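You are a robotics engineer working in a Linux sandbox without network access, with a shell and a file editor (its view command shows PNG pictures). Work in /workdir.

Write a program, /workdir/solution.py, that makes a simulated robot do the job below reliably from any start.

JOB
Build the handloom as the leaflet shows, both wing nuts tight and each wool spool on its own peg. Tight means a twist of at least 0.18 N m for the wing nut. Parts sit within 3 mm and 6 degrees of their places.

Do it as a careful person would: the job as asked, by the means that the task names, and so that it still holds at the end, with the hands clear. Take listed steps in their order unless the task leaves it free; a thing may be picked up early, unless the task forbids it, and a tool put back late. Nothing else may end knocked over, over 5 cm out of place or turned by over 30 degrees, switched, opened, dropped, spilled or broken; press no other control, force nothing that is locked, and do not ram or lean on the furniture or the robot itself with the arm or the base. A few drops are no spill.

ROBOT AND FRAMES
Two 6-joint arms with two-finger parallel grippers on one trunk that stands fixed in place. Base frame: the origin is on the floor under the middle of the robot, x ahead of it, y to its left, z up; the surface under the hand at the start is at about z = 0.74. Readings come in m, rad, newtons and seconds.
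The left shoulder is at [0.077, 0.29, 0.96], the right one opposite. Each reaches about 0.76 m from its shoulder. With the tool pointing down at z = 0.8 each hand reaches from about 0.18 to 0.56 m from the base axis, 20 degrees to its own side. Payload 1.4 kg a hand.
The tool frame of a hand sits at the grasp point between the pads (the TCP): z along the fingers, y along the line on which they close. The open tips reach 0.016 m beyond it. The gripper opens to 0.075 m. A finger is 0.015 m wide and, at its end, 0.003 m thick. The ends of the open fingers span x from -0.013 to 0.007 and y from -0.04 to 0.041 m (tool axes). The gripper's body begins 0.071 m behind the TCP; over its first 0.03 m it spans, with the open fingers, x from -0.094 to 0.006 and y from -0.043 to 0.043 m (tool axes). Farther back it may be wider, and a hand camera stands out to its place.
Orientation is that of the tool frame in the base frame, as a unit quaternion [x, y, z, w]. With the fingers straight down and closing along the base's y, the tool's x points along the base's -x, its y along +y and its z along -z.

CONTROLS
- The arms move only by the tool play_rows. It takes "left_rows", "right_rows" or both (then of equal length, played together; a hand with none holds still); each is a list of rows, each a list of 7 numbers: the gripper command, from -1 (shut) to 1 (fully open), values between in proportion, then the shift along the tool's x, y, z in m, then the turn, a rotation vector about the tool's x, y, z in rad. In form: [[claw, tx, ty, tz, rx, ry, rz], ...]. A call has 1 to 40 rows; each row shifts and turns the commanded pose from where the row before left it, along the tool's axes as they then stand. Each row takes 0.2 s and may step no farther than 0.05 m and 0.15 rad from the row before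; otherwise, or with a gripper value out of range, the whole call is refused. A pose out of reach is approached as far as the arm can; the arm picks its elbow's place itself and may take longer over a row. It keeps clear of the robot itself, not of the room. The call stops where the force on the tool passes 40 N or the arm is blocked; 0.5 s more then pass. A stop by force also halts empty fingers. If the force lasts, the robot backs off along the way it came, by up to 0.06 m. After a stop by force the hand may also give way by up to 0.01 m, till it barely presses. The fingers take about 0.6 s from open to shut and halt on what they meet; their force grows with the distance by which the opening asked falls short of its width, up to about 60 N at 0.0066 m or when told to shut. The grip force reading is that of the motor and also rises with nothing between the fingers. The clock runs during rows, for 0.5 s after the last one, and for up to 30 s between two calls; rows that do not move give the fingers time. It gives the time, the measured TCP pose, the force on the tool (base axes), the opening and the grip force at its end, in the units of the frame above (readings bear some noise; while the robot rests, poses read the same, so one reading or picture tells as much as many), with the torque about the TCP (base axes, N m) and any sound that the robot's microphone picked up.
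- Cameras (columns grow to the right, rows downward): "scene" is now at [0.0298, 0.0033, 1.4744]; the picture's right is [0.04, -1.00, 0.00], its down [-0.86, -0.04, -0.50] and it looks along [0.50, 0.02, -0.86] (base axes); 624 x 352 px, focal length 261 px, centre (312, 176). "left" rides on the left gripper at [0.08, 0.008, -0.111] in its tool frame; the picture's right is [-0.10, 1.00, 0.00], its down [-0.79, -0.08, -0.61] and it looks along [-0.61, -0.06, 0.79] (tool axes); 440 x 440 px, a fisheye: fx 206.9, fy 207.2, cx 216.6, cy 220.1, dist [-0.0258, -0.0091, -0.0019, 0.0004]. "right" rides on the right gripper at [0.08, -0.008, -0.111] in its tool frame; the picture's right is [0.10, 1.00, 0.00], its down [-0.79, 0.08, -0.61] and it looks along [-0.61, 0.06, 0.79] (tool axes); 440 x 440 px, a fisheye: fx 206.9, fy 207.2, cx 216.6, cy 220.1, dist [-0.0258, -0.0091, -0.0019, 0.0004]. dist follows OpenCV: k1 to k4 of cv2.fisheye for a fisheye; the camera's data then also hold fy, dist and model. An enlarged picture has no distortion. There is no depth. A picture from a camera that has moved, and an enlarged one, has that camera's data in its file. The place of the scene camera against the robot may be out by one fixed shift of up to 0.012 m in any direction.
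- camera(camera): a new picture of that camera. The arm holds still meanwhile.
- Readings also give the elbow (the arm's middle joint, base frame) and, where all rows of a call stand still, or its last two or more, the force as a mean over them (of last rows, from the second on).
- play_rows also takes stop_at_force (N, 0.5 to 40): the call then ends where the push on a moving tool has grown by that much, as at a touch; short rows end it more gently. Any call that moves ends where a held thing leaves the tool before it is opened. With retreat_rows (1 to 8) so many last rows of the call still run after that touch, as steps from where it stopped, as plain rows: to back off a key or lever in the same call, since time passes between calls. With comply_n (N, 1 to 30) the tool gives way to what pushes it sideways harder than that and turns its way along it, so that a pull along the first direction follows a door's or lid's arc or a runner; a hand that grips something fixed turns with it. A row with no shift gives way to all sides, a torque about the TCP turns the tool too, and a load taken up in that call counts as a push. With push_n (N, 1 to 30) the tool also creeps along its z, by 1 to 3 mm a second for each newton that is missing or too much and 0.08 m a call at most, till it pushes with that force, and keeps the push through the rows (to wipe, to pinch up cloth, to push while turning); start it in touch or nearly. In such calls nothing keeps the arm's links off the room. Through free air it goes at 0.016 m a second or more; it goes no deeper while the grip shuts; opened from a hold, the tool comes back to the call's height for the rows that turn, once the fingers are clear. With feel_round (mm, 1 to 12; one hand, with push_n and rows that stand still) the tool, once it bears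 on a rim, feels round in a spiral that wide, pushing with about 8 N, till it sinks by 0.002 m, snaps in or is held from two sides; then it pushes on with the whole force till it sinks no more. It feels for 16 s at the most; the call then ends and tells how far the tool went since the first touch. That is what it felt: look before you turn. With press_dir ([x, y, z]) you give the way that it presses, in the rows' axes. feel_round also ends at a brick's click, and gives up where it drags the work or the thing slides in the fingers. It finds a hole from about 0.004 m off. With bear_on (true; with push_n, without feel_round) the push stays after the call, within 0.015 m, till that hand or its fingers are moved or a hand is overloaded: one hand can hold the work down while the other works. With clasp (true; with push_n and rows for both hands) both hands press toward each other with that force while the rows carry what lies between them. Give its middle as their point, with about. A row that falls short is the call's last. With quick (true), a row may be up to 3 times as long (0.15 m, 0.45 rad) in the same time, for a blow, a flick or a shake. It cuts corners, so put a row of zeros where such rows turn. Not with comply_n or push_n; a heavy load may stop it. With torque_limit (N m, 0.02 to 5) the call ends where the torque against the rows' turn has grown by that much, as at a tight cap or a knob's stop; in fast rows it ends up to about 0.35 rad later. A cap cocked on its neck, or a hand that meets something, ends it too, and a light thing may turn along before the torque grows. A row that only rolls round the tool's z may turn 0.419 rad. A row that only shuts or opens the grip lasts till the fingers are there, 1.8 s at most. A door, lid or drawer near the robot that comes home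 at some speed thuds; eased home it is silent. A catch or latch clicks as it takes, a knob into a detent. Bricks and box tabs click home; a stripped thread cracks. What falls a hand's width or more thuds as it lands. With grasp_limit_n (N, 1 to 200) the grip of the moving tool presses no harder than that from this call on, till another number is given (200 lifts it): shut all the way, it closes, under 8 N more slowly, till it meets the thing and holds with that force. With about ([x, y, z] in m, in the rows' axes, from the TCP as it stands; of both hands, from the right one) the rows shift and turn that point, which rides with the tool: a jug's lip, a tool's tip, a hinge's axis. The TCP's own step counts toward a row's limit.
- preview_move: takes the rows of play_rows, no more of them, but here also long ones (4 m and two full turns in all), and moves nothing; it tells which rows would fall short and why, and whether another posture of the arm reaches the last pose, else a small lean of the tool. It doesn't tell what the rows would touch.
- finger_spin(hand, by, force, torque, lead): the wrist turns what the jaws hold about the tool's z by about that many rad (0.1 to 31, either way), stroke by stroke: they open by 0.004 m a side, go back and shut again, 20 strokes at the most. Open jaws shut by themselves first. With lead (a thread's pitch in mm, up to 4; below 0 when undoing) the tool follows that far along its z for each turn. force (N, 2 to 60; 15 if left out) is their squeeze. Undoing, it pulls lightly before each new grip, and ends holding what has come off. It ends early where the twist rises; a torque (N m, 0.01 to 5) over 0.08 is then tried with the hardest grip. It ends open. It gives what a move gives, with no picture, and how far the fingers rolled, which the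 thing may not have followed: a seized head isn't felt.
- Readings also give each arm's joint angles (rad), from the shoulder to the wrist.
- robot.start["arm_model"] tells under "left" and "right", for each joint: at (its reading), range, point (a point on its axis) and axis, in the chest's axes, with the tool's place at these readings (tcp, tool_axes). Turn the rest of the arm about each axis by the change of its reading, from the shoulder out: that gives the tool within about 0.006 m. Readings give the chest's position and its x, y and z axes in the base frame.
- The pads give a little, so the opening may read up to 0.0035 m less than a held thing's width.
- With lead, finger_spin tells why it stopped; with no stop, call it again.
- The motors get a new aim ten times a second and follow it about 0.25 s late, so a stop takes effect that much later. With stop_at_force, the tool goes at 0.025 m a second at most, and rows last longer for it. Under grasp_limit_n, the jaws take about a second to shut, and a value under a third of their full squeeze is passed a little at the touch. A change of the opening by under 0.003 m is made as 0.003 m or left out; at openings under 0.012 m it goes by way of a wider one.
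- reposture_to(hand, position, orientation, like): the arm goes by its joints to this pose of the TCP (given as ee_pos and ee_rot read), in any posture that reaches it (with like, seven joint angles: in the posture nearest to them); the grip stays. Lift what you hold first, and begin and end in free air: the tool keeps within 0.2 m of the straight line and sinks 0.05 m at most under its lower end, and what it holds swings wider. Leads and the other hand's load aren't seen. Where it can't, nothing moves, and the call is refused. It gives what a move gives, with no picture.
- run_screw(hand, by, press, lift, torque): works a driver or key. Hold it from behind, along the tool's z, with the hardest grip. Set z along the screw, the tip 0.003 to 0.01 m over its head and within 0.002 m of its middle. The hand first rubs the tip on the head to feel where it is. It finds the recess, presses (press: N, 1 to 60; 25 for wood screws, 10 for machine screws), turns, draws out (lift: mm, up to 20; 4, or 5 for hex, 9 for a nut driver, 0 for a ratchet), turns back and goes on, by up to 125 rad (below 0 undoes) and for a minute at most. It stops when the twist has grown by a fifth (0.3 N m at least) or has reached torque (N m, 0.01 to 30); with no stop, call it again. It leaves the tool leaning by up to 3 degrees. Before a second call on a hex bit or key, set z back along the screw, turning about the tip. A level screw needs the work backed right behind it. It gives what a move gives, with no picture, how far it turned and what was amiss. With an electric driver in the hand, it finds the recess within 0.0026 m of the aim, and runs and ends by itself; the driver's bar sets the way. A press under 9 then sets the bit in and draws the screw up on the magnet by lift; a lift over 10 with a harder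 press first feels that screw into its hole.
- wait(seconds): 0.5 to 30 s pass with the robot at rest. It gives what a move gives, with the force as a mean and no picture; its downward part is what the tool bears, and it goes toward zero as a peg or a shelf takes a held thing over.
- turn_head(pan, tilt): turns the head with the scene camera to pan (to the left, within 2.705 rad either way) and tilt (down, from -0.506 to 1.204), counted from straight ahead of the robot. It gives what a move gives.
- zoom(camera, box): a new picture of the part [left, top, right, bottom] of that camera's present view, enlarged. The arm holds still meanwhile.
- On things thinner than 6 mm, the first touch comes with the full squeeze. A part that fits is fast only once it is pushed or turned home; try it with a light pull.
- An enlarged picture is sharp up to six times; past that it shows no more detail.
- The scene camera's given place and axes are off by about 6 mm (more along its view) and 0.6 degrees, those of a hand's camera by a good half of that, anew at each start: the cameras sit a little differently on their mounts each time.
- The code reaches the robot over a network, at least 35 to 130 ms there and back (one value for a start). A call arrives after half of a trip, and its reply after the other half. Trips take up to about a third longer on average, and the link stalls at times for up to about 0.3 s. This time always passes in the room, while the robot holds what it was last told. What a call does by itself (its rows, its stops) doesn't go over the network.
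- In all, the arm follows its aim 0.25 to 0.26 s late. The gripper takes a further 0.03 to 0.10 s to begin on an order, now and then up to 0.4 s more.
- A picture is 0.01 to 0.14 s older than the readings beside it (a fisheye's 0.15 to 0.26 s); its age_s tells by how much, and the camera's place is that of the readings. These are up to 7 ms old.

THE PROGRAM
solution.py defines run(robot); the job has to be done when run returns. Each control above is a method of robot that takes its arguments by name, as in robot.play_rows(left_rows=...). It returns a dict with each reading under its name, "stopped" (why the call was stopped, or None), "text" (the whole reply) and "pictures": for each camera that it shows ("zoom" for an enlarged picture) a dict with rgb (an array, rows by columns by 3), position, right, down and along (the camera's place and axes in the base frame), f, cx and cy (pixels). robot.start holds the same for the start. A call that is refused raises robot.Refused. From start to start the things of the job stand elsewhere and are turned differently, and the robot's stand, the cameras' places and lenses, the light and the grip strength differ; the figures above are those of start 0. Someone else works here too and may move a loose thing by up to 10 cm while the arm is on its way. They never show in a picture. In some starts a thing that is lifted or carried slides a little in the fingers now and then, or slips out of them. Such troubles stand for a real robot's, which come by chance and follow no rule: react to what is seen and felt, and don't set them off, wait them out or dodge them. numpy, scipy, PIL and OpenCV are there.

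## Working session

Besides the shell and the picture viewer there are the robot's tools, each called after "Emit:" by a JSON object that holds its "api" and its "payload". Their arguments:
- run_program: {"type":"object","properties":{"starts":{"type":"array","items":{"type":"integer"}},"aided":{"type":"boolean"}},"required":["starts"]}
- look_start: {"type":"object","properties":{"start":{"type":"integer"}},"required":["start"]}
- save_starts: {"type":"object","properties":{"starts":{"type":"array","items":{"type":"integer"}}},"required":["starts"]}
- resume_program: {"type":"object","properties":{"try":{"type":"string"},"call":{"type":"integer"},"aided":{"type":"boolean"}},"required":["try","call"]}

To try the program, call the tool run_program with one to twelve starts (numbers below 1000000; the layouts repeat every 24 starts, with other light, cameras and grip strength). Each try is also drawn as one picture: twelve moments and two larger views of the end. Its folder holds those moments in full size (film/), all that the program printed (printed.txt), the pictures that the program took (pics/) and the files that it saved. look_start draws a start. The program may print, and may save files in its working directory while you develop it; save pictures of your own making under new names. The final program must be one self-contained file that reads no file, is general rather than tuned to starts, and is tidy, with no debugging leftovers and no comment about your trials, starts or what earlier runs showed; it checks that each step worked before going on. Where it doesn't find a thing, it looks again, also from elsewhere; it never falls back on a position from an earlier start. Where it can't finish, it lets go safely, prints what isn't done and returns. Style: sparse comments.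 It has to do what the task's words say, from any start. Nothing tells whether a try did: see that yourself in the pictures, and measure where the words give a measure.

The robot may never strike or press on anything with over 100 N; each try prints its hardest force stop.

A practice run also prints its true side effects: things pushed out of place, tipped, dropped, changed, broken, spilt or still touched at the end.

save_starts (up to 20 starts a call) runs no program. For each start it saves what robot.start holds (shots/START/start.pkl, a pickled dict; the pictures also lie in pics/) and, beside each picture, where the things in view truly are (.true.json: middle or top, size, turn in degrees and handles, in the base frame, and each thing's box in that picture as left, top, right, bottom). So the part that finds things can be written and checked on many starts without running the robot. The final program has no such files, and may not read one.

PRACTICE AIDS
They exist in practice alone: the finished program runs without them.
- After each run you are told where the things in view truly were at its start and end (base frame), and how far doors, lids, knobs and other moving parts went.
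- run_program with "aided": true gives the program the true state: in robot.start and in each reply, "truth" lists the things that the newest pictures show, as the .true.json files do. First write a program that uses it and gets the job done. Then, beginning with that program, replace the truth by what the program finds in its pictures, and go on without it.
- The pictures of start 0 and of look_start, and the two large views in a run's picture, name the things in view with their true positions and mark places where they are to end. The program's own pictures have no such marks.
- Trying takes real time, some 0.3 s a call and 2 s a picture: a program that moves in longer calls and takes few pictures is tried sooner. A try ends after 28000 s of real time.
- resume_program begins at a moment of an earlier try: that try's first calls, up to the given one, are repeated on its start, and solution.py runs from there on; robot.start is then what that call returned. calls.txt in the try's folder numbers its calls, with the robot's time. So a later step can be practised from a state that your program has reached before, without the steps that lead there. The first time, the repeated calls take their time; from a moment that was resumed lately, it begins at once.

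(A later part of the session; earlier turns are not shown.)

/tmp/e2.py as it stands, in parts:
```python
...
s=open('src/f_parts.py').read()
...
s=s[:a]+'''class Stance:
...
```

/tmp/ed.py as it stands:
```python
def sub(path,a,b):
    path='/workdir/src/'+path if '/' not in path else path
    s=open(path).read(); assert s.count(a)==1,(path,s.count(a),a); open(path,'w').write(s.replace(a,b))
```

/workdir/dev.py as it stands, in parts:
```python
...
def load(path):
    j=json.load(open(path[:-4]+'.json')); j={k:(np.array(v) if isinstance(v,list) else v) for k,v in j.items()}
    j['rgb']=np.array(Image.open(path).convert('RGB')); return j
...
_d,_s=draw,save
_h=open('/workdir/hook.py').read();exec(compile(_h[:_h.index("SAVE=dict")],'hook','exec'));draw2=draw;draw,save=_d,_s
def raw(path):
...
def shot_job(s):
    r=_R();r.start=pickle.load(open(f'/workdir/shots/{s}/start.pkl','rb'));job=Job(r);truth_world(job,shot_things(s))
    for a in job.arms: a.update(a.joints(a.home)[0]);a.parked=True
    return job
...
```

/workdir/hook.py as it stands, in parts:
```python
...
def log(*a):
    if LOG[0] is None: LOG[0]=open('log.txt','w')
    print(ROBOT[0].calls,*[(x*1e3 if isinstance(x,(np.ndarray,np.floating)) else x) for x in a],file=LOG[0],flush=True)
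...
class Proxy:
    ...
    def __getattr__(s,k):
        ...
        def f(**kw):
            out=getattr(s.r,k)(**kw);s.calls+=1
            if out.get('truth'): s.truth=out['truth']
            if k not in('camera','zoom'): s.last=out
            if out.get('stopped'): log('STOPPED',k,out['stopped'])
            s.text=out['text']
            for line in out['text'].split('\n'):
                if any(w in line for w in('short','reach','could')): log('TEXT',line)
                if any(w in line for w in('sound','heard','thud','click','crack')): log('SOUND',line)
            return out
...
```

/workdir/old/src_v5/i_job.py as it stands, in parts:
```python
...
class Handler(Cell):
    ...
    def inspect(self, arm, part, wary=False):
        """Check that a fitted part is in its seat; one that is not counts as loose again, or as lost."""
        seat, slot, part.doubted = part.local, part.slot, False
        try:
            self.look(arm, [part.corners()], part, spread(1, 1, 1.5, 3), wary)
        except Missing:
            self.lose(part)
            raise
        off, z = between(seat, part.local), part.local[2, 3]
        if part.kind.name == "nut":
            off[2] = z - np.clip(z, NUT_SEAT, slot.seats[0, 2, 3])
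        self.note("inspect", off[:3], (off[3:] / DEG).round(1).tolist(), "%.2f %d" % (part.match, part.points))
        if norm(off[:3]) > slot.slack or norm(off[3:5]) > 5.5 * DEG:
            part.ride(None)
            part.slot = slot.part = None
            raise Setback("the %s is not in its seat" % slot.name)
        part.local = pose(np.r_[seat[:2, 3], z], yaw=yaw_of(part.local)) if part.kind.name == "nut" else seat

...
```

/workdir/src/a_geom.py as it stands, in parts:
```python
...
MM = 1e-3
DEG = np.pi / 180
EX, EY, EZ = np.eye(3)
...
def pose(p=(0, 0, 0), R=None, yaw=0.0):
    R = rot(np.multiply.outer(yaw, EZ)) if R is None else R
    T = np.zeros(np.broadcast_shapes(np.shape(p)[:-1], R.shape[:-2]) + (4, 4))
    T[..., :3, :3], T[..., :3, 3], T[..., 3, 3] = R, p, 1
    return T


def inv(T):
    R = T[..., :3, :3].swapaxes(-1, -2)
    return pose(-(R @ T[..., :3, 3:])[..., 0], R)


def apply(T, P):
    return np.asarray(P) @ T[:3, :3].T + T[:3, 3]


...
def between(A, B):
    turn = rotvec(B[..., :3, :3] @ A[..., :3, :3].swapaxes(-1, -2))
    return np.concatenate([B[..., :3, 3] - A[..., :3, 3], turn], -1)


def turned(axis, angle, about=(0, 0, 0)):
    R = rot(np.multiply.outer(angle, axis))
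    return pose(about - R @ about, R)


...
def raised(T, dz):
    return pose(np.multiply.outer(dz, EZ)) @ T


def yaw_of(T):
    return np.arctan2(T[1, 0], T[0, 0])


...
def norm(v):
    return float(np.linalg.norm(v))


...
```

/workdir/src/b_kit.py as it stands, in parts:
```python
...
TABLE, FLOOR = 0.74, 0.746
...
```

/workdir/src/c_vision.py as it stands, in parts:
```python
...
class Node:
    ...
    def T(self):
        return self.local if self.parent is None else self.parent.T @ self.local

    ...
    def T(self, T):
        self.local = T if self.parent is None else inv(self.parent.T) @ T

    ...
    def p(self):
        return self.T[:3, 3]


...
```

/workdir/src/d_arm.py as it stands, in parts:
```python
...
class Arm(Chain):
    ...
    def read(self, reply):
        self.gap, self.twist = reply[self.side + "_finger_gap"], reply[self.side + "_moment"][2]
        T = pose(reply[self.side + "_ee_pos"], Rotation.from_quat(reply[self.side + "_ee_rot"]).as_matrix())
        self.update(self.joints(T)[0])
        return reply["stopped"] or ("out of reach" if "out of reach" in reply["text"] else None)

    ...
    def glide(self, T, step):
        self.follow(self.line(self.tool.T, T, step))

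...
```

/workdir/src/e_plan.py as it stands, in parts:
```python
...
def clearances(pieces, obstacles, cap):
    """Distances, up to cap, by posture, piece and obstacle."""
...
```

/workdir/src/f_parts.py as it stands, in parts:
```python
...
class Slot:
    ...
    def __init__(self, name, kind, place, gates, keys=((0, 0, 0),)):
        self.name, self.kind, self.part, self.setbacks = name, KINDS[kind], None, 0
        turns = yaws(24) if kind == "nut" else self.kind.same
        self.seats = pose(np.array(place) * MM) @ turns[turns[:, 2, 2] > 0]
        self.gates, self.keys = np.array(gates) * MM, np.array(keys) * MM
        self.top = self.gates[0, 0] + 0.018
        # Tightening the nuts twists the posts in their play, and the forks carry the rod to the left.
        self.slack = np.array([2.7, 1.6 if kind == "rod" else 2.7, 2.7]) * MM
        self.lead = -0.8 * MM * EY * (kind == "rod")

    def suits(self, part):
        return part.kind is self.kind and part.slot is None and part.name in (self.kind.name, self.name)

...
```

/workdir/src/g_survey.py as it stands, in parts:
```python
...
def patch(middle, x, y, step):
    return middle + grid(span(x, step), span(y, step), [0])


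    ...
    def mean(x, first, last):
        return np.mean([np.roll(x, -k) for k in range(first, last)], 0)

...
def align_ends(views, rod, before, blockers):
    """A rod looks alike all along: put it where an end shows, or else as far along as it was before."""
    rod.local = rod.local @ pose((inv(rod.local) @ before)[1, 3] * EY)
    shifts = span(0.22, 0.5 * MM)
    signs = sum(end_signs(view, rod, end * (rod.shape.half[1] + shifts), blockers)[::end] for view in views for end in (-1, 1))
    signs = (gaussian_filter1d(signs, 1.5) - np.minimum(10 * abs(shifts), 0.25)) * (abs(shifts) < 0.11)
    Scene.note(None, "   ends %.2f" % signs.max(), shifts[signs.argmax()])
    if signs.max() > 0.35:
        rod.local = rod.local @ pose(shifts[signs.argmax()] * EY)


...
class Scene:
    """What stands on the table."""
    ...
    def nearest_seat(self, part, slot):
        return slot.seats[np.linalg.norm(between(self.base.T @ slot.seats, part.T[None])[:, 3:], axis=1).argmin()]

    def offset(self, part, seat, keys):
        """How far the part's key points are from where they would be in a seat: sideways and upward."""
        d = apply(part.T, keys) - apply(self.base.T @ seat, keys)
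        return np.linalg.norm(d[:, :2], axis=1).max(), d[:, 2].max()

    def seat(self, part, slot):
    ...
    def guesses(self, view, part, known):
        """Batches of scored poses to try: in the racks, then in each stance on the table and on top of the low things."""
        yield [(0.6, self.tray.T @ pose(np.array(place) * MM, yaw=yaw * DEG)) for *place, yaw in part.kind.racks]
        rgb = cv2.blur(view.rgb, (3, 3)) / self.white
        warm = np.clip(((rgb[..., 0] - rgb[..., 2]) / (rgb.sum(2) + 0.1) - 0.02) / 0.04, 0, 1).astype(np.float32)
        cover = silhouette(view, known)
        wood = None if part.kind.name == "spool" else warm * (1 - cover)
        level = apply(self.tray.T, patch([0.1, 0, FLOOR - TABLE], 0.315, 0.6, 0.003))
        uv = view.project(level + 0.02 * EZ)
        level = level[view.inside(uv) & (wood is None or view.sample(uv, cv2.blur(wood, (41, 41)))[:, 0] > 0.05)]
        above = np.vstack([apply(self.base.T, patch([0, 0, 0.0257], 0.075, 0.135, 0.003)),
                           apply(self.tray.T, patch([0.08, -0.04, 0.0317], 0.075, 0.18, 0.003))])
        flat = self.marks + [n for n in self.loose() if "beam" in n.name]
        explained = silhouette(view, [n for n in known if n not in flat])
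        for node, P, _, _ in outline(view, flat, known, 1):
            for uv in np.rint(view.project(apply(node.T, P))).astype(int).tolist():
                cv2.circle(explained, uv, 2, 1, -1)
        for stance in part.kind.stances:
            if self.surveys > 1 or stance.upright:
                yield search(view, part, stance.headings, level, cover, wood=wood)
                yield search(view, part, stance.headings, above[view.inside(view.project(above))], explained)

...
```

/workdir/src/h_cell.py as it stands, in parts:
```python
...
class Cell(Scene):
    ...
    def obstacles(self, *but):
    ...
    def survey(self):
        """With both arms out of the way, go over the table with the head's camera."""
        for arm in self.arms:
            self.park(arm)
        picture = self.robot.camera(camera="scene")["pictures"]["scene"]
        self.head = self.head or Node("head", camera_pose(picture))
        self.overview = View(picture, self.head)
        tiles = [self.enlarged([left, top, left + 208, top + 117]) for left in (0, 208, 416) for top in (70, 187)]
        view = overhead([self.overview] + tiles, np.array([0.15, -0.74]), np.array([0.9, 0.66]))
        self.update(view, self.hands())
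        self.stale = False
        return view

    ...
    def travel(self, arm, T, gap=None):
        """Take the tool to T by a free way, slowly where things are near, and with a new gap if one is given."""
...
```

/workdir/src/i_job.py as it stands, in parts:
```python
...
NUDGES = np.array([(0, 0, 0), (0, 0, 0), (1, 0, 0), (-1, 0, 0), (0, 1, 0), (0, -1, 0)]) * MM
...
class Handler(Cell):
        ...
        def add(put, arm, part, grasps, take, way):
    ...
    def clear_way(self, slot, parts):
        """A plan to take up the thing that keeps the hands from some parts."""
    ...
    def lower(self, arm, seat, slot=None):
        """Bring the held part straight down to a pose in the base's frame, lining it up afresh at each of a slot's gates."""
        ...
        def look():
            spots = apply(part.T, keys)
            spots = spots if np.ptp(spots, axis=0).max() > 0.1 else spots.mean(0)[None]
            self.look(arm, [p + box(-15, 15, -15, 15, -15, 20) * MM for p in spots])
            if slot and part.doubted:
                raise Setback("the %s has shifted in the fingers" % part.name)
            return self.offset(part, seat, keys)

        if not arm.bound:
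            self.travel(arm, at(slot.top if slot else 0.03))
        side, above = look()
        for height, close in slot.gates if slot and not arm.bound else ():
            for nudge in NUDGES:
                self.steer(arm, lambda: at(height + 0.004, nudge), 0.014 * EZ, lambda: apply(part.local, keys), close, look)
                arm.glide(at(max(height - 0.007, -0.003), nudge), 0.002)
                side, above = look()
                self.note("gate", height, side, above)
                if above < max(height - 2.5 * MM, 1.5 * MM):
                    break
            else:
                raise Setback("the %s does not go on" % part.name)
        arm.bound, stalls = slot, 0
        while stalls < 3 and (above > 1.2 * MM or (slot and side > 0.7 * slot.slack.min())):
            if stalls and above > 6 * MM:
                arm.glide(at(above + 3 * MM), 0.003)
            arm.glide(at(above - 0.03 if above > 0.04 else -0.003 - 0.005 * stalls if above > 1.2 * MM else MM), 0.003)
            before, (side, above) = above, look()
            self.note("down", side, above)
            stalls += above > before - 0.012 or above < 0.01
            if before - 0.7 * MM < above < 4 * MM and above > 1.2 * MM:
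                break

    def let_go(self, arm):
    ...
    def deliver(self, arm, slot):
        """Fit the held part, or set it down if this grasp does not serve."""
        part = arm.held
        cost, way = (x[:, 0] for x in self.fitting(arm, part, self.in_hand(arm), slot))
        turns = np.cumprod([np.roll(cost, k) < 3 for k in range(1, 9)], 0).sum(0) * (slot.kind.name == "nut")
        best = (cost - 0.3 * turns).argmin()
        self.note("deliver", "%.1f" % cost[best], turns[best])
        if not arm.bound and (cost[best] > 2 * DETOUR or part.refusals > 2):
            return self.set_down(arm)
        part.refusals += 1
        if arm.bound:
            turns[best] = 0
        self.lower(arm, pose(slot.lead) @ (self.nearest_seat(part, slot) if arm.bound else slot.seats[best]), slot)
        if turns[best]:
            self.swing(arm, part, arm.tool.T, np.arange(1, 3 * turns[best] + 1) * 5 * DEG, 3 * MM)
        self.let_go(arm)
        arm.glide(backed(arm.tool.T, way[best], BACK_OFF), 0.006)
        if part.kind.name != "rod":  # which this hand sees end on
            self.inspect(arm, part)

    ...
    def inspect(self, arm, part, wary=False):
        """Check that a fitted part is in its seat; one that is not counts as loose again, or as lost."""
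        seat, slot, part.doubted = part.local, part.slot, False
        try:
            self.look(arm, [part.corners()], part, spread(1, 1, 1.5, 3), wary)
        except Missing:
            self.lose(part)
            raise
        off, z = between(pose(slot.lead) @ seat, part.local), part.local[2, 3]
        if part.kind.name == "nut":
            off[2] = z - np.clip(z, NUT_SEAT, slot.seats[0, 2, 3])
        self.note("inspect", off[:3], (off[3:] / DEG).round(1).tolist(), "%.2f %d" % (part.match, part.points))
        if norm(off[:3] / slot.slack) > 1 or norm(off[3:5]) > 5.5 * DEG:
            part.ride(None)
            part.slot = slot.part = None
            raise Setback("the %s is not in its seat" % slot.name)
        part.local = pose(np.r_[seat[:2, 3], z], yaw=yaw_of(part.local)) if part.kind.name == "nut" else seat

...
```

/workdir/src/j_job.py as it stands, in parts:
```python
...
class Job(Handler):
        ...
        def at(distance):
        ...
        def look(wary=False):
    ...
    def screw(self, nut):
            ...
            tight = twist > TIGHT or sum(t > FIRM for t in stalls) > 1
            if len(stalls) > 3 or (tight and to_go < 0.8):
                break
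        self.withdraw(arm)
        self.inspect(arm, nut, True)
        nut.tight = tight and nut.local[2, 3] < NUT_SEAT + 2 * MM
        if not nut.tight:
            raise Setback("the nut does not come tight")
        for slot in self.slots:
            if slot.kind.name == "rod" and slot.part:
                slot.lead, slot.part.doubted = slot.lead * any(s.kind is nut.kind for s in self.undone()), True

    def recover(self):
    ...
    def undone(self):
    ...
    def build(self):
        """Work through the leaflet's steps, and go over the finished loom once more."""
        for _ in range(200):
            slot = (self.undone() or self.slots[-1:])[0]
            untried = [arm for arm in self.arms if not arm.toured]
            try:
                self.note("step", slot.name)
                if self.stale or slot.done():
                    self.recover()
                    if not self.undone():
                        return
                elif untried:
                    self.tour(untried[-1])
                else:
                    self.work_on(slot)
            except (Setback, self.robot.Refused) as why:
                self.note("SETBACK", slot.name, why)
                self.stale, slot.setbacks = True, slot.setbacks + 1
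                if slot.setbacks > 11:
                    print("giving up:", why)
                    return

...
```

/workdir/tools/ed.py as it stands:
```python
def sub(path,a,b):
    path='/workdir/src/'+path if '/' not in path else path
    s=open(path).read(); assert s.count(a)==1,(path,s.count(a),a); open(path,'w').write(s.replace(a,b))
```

```bash
cd /workdir; cp -r src old/src_v6; cat > /tmp/e1.py <<'E'
exec(open('/tmp/ed.py').read())
sub('f_parts.py','''        # Tightening the nuts twists the posts in their play, and the forks carry the rod to the left.
        self.slack = np.array([2.7, 1.6 if kind == "rod" else 2.7, 2.7]) * MM
        self.lead = -0.8 * MM * EY * (kind == "rod")
''','''        # The rod lies loose in its forks and creeps to the left while the nuts are turned.
        self.slack, self.lead = np.full(3, 2.7 * MM), -2.2 * MM * EY * (kind == "rod")
''')
sub('i_job.py','''        off, z = between(pose(slot.lead) @ seat, part.local), part.local[2, 3]
''','''        off, z = between(seat, part.local), part.local[2, 3]
''')
sub('j_job.py','''        for slot in self.slots:
            if slot.kind.name == "rod" and slot.part:
                slot.lead, slot.part.doubted = slot.lead * any(s.kind is nut.kind for s in self.undone()), True
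''','''        for slot in self.slots:
            if slot.kind.name == "rod" and slot.part and all(s.kind is not nut.kind for s in self.undone()):
                slot.lead, slot.slack[1], slot.part.doubted = 0 * EY, 1.7 * MM, True
''')
sub('i_job.py','''        while stalls < 3 and (above > 1.2 * MM or (slot and side > 0.7 * slot.slack.min())):
            if stalls and above > 6 * MM:
                arm.glide(at(above + 3 * MM), 0.003)
            arm.glide(at(above - 0.03 if above > 0.04 else -0.003 - 0.005 * stalls if above > 1.2 * MM else MM), 0.003)
            before, (side, above) = above, look()
            self.note("down", side, above)
            stalls += above > before - 0.012 or above < 0.01
            if before - 0.7 * MM < above < 4 * MM and above > 1.2 * MM:
                break
''','''        sliding, extra = slot and part.kind.name == "rod", 0.0
        while stalls < 3 and above > (3.5 if sliding else 1.2) * MM:
            if stalls and above > 6 * MM:
                arm.glide(at(above + 3 * MM), 0.003)
            arm.glide(at(above - 0.03 if above > 0.04 else -0.003 - 0.005 * stalls), 0.003)
            before, above = above, look()
            self.note("down", above)
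            stalls += above > before - 0.012 or above < 0.01
            if before - 0.7 * MM < above < 4 * MM:
                break
        for turn in range(4 if sliding else 0):
            miss = (seat - inv(self.base.T) @ part.T)[1, 3]
            self.note("slide", miss)
            if abs(miss) < 0.8 * MM:
                break
            extra += 0.6 * np.clip(miss, -3 * MM, 3 * MM) * (turn > 0)
            arm.glide(at(1.5 * MM, extra * self.base.T[:3, 1]), 0.003)
            look()
''')
sub('i_job.py','''            return self.offset(part, seat, keys)

        if not arm.bound:
            self.travel(arm, at(slot.top if slot else 0.03))
        side, above = look()
''','''            return self.offset(part, seat, keys)[1]

        if not arm.bound:
            self.travel(arm, at(slot.top if slot else 0.03))
        above = look()
''')
sub('i_job.py','''            for nudge in NUDGES:
''','''            for nudge in NUDGES * min(part.refusals, 2):
''')
sub('i_job.py','''                side, above = look()
                self.note("gate", height, side, above)
''','''                above = look()
                self.note("gate", height, above)
''')
sub('g_survey.py','''* (abs(shifts) < 0.11)''','''* (abs(shifts) < (0.03 if rod.parent else 0.11))''')
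sub('g_survey.py','''patch([0.1, 0, FLOOR - TABLE], 0.315, 0.6, 0.003)''','''patch([0.1, 0, FLOOR - TABLE], 0.315, 0.63, 0.003)''')
sub('h_cell.py','''np.array([0.15, -0.74]), np.array([0.9, 0.66])''','''np.array([0.13, -0.78]), np.array([0.9, 0.72])''')
sub('j_job.py','''            slot = (self.undone() or self.slots[-1:])[0]
''','''            slots = self.undone() or self.slots[-1:]
            slot = min(slots, key=lambda s: s.setbacks // 4) if slots[0].kind.name == "spool" else slots[0]
''')
E
python3 /tmp/e1.py; grep -n "refusals" src/*; grep -h "left the tool\|slipped" runs/03[0-7]_*/log.txt | grep SETB | cut -c1-100
```

```text
src/f_parts.py:88:        self.refusals, self.alarms, self.doubted, self.tight = 0, 0, False, False
src/i_job.py:168:            for nudge in NUDGES * min(part.refusals, 2):
src/i_job.py:224:        part.T, part.refusals = moved(places[best], between(places[best], part.T) * [1, 1, 0, 0, 0, 1]) @ lay.fall, 0
src/i_job.py:235:        if not arm.bound and (cost[best] > 2 * DETOUR or part.refusals > 2):
src/i_job.py:237:        part.refusals += 1
1146 SETBACK right wing nut the left arm fell short: stopped in row 4 (left hand): the held thing le
1187 SETBACK right wing nut the left arm fell short: stopped in row 4 (left hand): the held thing le
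1171 SETBACK right wing nut the left arm fell short: stopped in row 4 (left hand): the held thing le
849 SETBACK heddle rod the right arm fell short: stopped in row 1 (right hand): the held thing left 
1966 SETBACK orange spool the left arm fell short: stopped in row 13 (left hand): the held thing lef
1350 SETBACK cream spool the right arm fell short: stopped in row 6 (right hand): the held thing lef
339 SETBACK left bracket the left arm fell short: stopped in row 5 (left hand): the held thing left 
560 SETBACK top beam the right arm fell short: stopped in row 8 (right hand): the held thing left th
414 SETBACK top beam the right arm fell short: stopped in row 14 (right hand): the held thing left t
```

```bash
cd /workdir; python3 - <<'E'
exec(open('/tmp/ed.py').read())
sub('f_parts.py','-2.2 * MM * EY','-2 * MM * EY')
sub('i_job.py','''        self.lower(arm, pose(slot.lead) @ (self.nearest_seat(part, slot) if arm.bound else slot.seats[best]), slot)
''','''        seat = self.nearest_seat(part, slot) if arm.bound else slot.seats[best]
        self.lower(arm, pose(slot.lead / (1 + slot.setbacks / 2)) @ seat, slot)
''')
E
cat > /tmp/mv.py <<'E'
import sys,glob,pickle,numpy as np
for R in sys.argv[1:]:
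  for d in sorted(glob.glob(f'/workdir/runs/{R}_start*')):
    first=None;out=[];seen=set()
    for f in sorted(glob.glob(d+'/o/*_s.pkl')):
        tr=pickle.load(open(f,'rb'))[-1] or []
        if first is None: first=tr;continue
        for t in tr:
            if t['centre'][2]<0.79 or 'post' in t['name']:
                c=[u for u in first if u['name']==t['name']]
                if not c: continue
                u=min(c,key=lambda u:np.linalg.norm(np.subtract(u['centre'],t['centre'])))
                dd=np.subtract(t['centre'],u['centre'])*1e3
                if 12<np.linalg.norm(dd)<105 and abs(dd[2])<30 and t['name'] not in seen and abs(t['tilt']-u['tilt'])<20:
                    seen.add(t['name']);out.append('%s %s %s dyaw %d'%(f[-10:-6],t['name'],dd.round().astype(int).tolist(),t['yaw']-u['yaw']))
    print(d[-10:],out)
E
./py /tmp/mv.py 033 034 035 036 037
```

```text
033_start3 []
034_start1 []
035_start1 []
35_start10 []
35_start11 []
35_start14 []
35_start15 ['1278 red wool spool [65, 20, 0] dyaw 7']
35_start17 []
35_start19 []
35_start22 []
35_start23 []
035_start3 []
035_start6 []
035_start9 []
36_start12 ['0129 forked bracket [19, -53, 0] dyaw -166']
36_start13 ['0117 forked bracket [-54, -25, 0] dyaw -65', '0154 dark top beam [-88, 1, 18] dyaw 0']
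36_start16 ['0132 forked bracket [-22, -55, 0] dyaw 5']
36_start18 ['0121 forked bracket [-36, -25, 0] dyaw -27', '0150 heddle rod [21, -10, 4] dyaw 0']
036_start2 []
36_start20 ['0137 forked bracket [0, -60, 0] dyaw 23', '0163 heddle rod [-52, 43, -4] dyaw 15']
36_start21 []
036_start3 ['0173 dark top beam [-88, 1, 18] dyaw 0']
036_start4 []
036_start5 ['0067 cream wool spool [23, -44, 0] dyaw -355', '0121 forked bracket [-38, -46, 0] dyaw -323', '0176 loom post [-12, 8, 20] dyaw -1']
036_start7 ['0154 thick lower beam [-20, 2, 0] dyaw 0', '0180 loom post [-27, 11, 20] dyaw 0']
036_start8 ['0055 blue wool spool [31, -43, 0] dyaw 2', '0117 forked bracket [-13, -22, 0] dyaw -2', '0146 heddle rod [25, 0, 0] dyaw 0']
37_start27 ['0533 wing nut [97, 17, 0] dyaw -2']
37_start28 ['0561 wing nut [54, -78, 0] dyaw -2']
37_start31 []
37_start32 []
37_start35 []
37_start36 ['1302 cream wool spool [-95, -30, 0] dyaw -3']
37_start37 ['0568 forked bracket [58, 1, 0] dyaw -3']
37_start38 []
37_start40 []
37_start41 []
37_start44 []
37_start45 ['0164 forked bracket [-65, 0, 0] dyaw 1']
```

```bash
cd /workdir; python3 - <<'E'
exec(open('/tmp/ed.py').read())
sub('/workdir/hook.py',"""            if out.get('truth'): s.truth=out['truth']
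""","""            if out.get('truth'):
                s.truth=tr=out['truth']
                P=[t['centre'] for t in tr if 'post' in t['name']];R=[t['centre'] for t in tr if 'rod' in t['name']]
                if len(P)==2 and R and abs(R[0][2]-0.87)<0.006:
                    u=np.subtract(*sorted(P,key=lambda p:-p[1]));r=round(float((R[0]-np.mean(P,0))@u/norm(u))*1e3,1)
                    if r!=s.__dict__.get('rod'): s.rod=r;log('RODTRUE',r)
""")
E
sed -e '1d' x/inj1.py > x/inj.py
(echo "GROUPS=[['left post','right post','lower beam','right bracket','left bracket','heddle rod','left wing nut','right wing nut','left wing nut','left bracket','right wing nut']]"; cat x/inj.py) > x/inj2.py
timeout 500 ./py /tmp/p.py 13 2>&1 | tail -3; ./mk.sh x/inj2.py
```

```text
plan orange spool left 0.1 orange spool [572. 252. 746.] [ 0.  0. 28.] [-342.02    0.   -939.69] skew 0 0
deliver 0.1 0
== 13 [380. -39.] 56 s lefpos:r0.1 rigpos:r0.1 lowbea:r1.1 rigbra:l7.3>l1.8 lefbra:l10.1s20>l1.4 hedrod:r0.0 topbea:l0.0 lefwinnut:r7.8>r1.3(t6 r4 n22 any 220) rigwinnut:FAIL missing ROD:r0.0 redspo:l0.1 bluspo:l0.1 crespo:l0.1 oraspo:l0.1
2209 solution.py
```

```bash
cd /workdir; mkdir -p /tmp/snap && cat > /tmp/p3.py <<'E'
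# parts moved by 5-10 cm: is there a plan?
from dev import *
Scene.note=lambda *a:None
rng=np.random.default_rng(int(sys.argv[1]))
for it in range(int(sys.argv[2])):
    s=int(rng.integers(24));job=shot_job(s)
    k=int(rng.choice([3,4,7,8,9,10,11,12]));slot=job.slots[k]
    cand=[p for p in job.parts if slot.suits(p)]
    if not cand: continue
    part=cand[rng.integers(len(cand))]
    for sl in job.slots[:k]:
        ps=[p for p in job.parts if sl.suits(p) and p is not part]
        if ps: ps[0].T=job.base.T@sl.seats[0];job.seat(ps[0],sl)
    T0=part.T
    for t in range(50):
        a,r=rng.uniform(0,2*np.pi),rng.uniform(.05,.1)
        T=pose((r*np.cos(a),r*np.sin(a),0))@T0
        rel=apply(inv(job.tray.T),T[:3,3]);T[2,3]=FLOOR if abs(rel[0])<.17 and abs(rel[1])<.365 else TABLE
        if rel[0]<-.195: continue
        d=clearances([(part.shape,raised(T,np.array([0.001,0.01])),0)],[n for n in job.obstacles(part) if n not in(job.table,job.floor)],.02).min()
        if d>0.003: break
    else: continue
    part.T=T;t0=time.time()
    plan=job.plan(slot,[part]) or job.clear_way(slot,[part])
    print(s,slot.name,(T0[:2,3]*1e3).round(),(T[:2,3]*1e3).round(),'yaw %.0f d %.0f'%(yaw_of(T)/DEG,d*1e3),('%.1f'%job.cost+(' other' if plan[1] is not part else '')) if plan else 'FAIL','%.0fs'%(time.time()-t0),flush=True)
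E
nohup nice -n 19 ./py /tmp/p3.py 1 400 > /tmp/p3.out 2>&1 &
sleep 60; cat /tmp/p3.out
```

```text
11 red spool [505. 131.] [559. 113.] yaw 118 d 20 0.1 1s
19 orange spool [376. 206.] [409. 144.] yaw -23 d 20 0.1 1s
15 red spool [475. 145.] [561. 160.] yaw 67 d 20 0.1 1s
20 red spool [334. 272.] [310. 341.] yaw 120 d 5 0.1 1s
23 left bracket [594.  74.] [594.  10.] yaw 63 d 6 1.4 0s
9 right wing nut [ 431. -503.] [ 528. -515.] yaw -14 d 20 1.2 0s
2 blue spool [369. 204.] [421. 287.] yaw -98 d 17 0.1 1s
10 red spool [397. 402.] [458. 456.] yaw 32 d 20 0.4 1s
10 cream spool [295. 349.] [335. 285.] yaw -94 d 20 0.4 1s
16 red spool [666. 380.] [667. 323.] yaw 82 d 18 0.1 0s
13 cream spool [373. 188.] [405. 272.] yaw -58 d 20 0.1 1s
8 left bracket [542. 204.] [595. 153.] yaw 75 d 7 2.1 0s
1 red spool [454.  93.] [536.  97.] yaw -65 d 20 0.1 1s
6 left wing nut [ 450. -413.] [ 483. -468.] yaw 127 d 18 1.2 0s
11 left bracket [583. 250.] [616. 157.] yaw 12 d 20 1.4 0s
15 orange spool [507.  87.] [413.  98.] yaw -81 d 20 0.3 1s
3 cream spool [445. 329.] [402. 302.] yaw 27 d 9 0.1 1s
10 right wing nut [ 207. -234.] [ 287. -278.] yaw -68 d 20 1.8 1s
11 orange spool [704. 215.] [711. 155.] yaw 122 d 12 0.1 0s
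20 cream spool [410. 236.] [494. 271.] yaw -150 d 20 0.1 1s
11 left bracket [589. 122.] [554. 199.] yaw 60 d 15 1.9 0s
9 blue spool [459. 154.] [419. 185.] yaw -68 d 20 0.1 1s
4 blue spool [519. 303.] [473. 252.] yaw 56 d 20 0.1 1s
6 right bracket [506. 173.] [465. 114.] yaw -83 d 19 7.0 5s
21 cream spool [378. 238.] [317. 171.] yaw 177 d 7 0.1 1s
6 left wing nut [ 450. -413.] [ 453. -350.] yaw 127 d 14 1.4 0s
13 left wing nut [ 309. -295.] [ 355. -257.] yaw -24 d 20 1.3 0s
1 right wing nut [ 503. -320.] [ 477. -260.] yaw -28 d 20 2.0 0s
22 red spool [211. 245.] [298. 229.] yaw -30 d 20 0.2 1s
3 cream spool [445. 329.] [518. 287.] yaw 27 d 20 0.1 1s
8 red spool [474. 257.] [540. 292.] yaw -23 d 20 0.1 1s
13 left bracket [458. 160.] [433. 245.] yaw -162 d 20 5.8 1s
3 cream spool [445. 329.] [392. 367.] yaw 27 d 20 0.1 1s
12 blue spool [261. 191.] [322. 252.] yaw 35 d 16 0.1 1s
20 blue spool [489. 172.] [527. 114.] yaw -5 d 5 0.1 1s
4 orange spool [479. 174.] [414. 165.] yaw 99 d 20 0.1 1s
23 left bracket [594.  74.] [541. 137.] yaw 63 d 20 1.9 0s
15 right wing nut [ 360. -311.] [ 309. -312.] yaw 131 d 9 2.3 1s
9 left bracket [581. 294.] [580. 222.] yaw -9 d 20 1.4 0s
17 left bracket [549. 182.] [492. 249.] yaw -134 d 20 7.1 6s
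21 right wing nut [ 380. -403.] [ 315. -381.] yaw -119 d 3 2.2 0s
23 right wing nut [ 513. -392.] [ 445. -334.] yaw 43 d 20 2.1 0s
16 left bracket [555. 299.] [594. 370.] yaw -49 d 5 1.5 0s
7 right wing nut [ 304. -329.] [ 355. -296.] yaw 104 d 20 1.2 0s
18 orange spool [624. 165.] [704. 191.] yaw -46 d 20 0.7 0s
11 right wing nut [ 478. -368.] [ 461. -431.] yaw 3 d 8 1.6 0s
9 right wing nut [ 264. -243.] [ 305. -287.] yaw -45 d 4 3.6 1s
3 right bracket [551. 256.] [525. 319.] yaw 88 d 20 2.5 0s
9 right wing nut [ 264. -243.] [ 309. -265.] yaw -45 d 8 2.3 1s
19 left bracket [519. 157.] [580. 143.] yaw 166 d 20 8.0 5s
17 orange spool [494. 168.] [580. 148.] yaw -89 d 20 0.3 1s
17 red spool [481. 339.] [466. 250.] yaw 150 d 20 0.1 1s
17 left wing nut [ 319. -224.] [ 364. -255.] yaw 64 d 20 1.4 0s
6 left wing nut [ 341. -592.] [ 286. -561.] yaw -123 d 20 1.2 0s
6 right bracket [506. 173.] [591. 133.] yaw -83 d 13 7.2 4s
6 orange spool [530. 113.] [552.  32.] yaw 171 d 20 0.3 1s
3 cream spool [445. 329.] [503. 338.] yaw 27 d 20 0.1 1s
10 left wing nut [ 207. -234.] [ 273. -290.] yaw -68 d 20 2.1 0s
11 right wing nut [ 401. -517.] [ 355. -496.] yaw -41 d 20 1.2 0s
22 left bracket [473. 159.] [506. 209.] yaw -90 d 20 1.4 0s
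```

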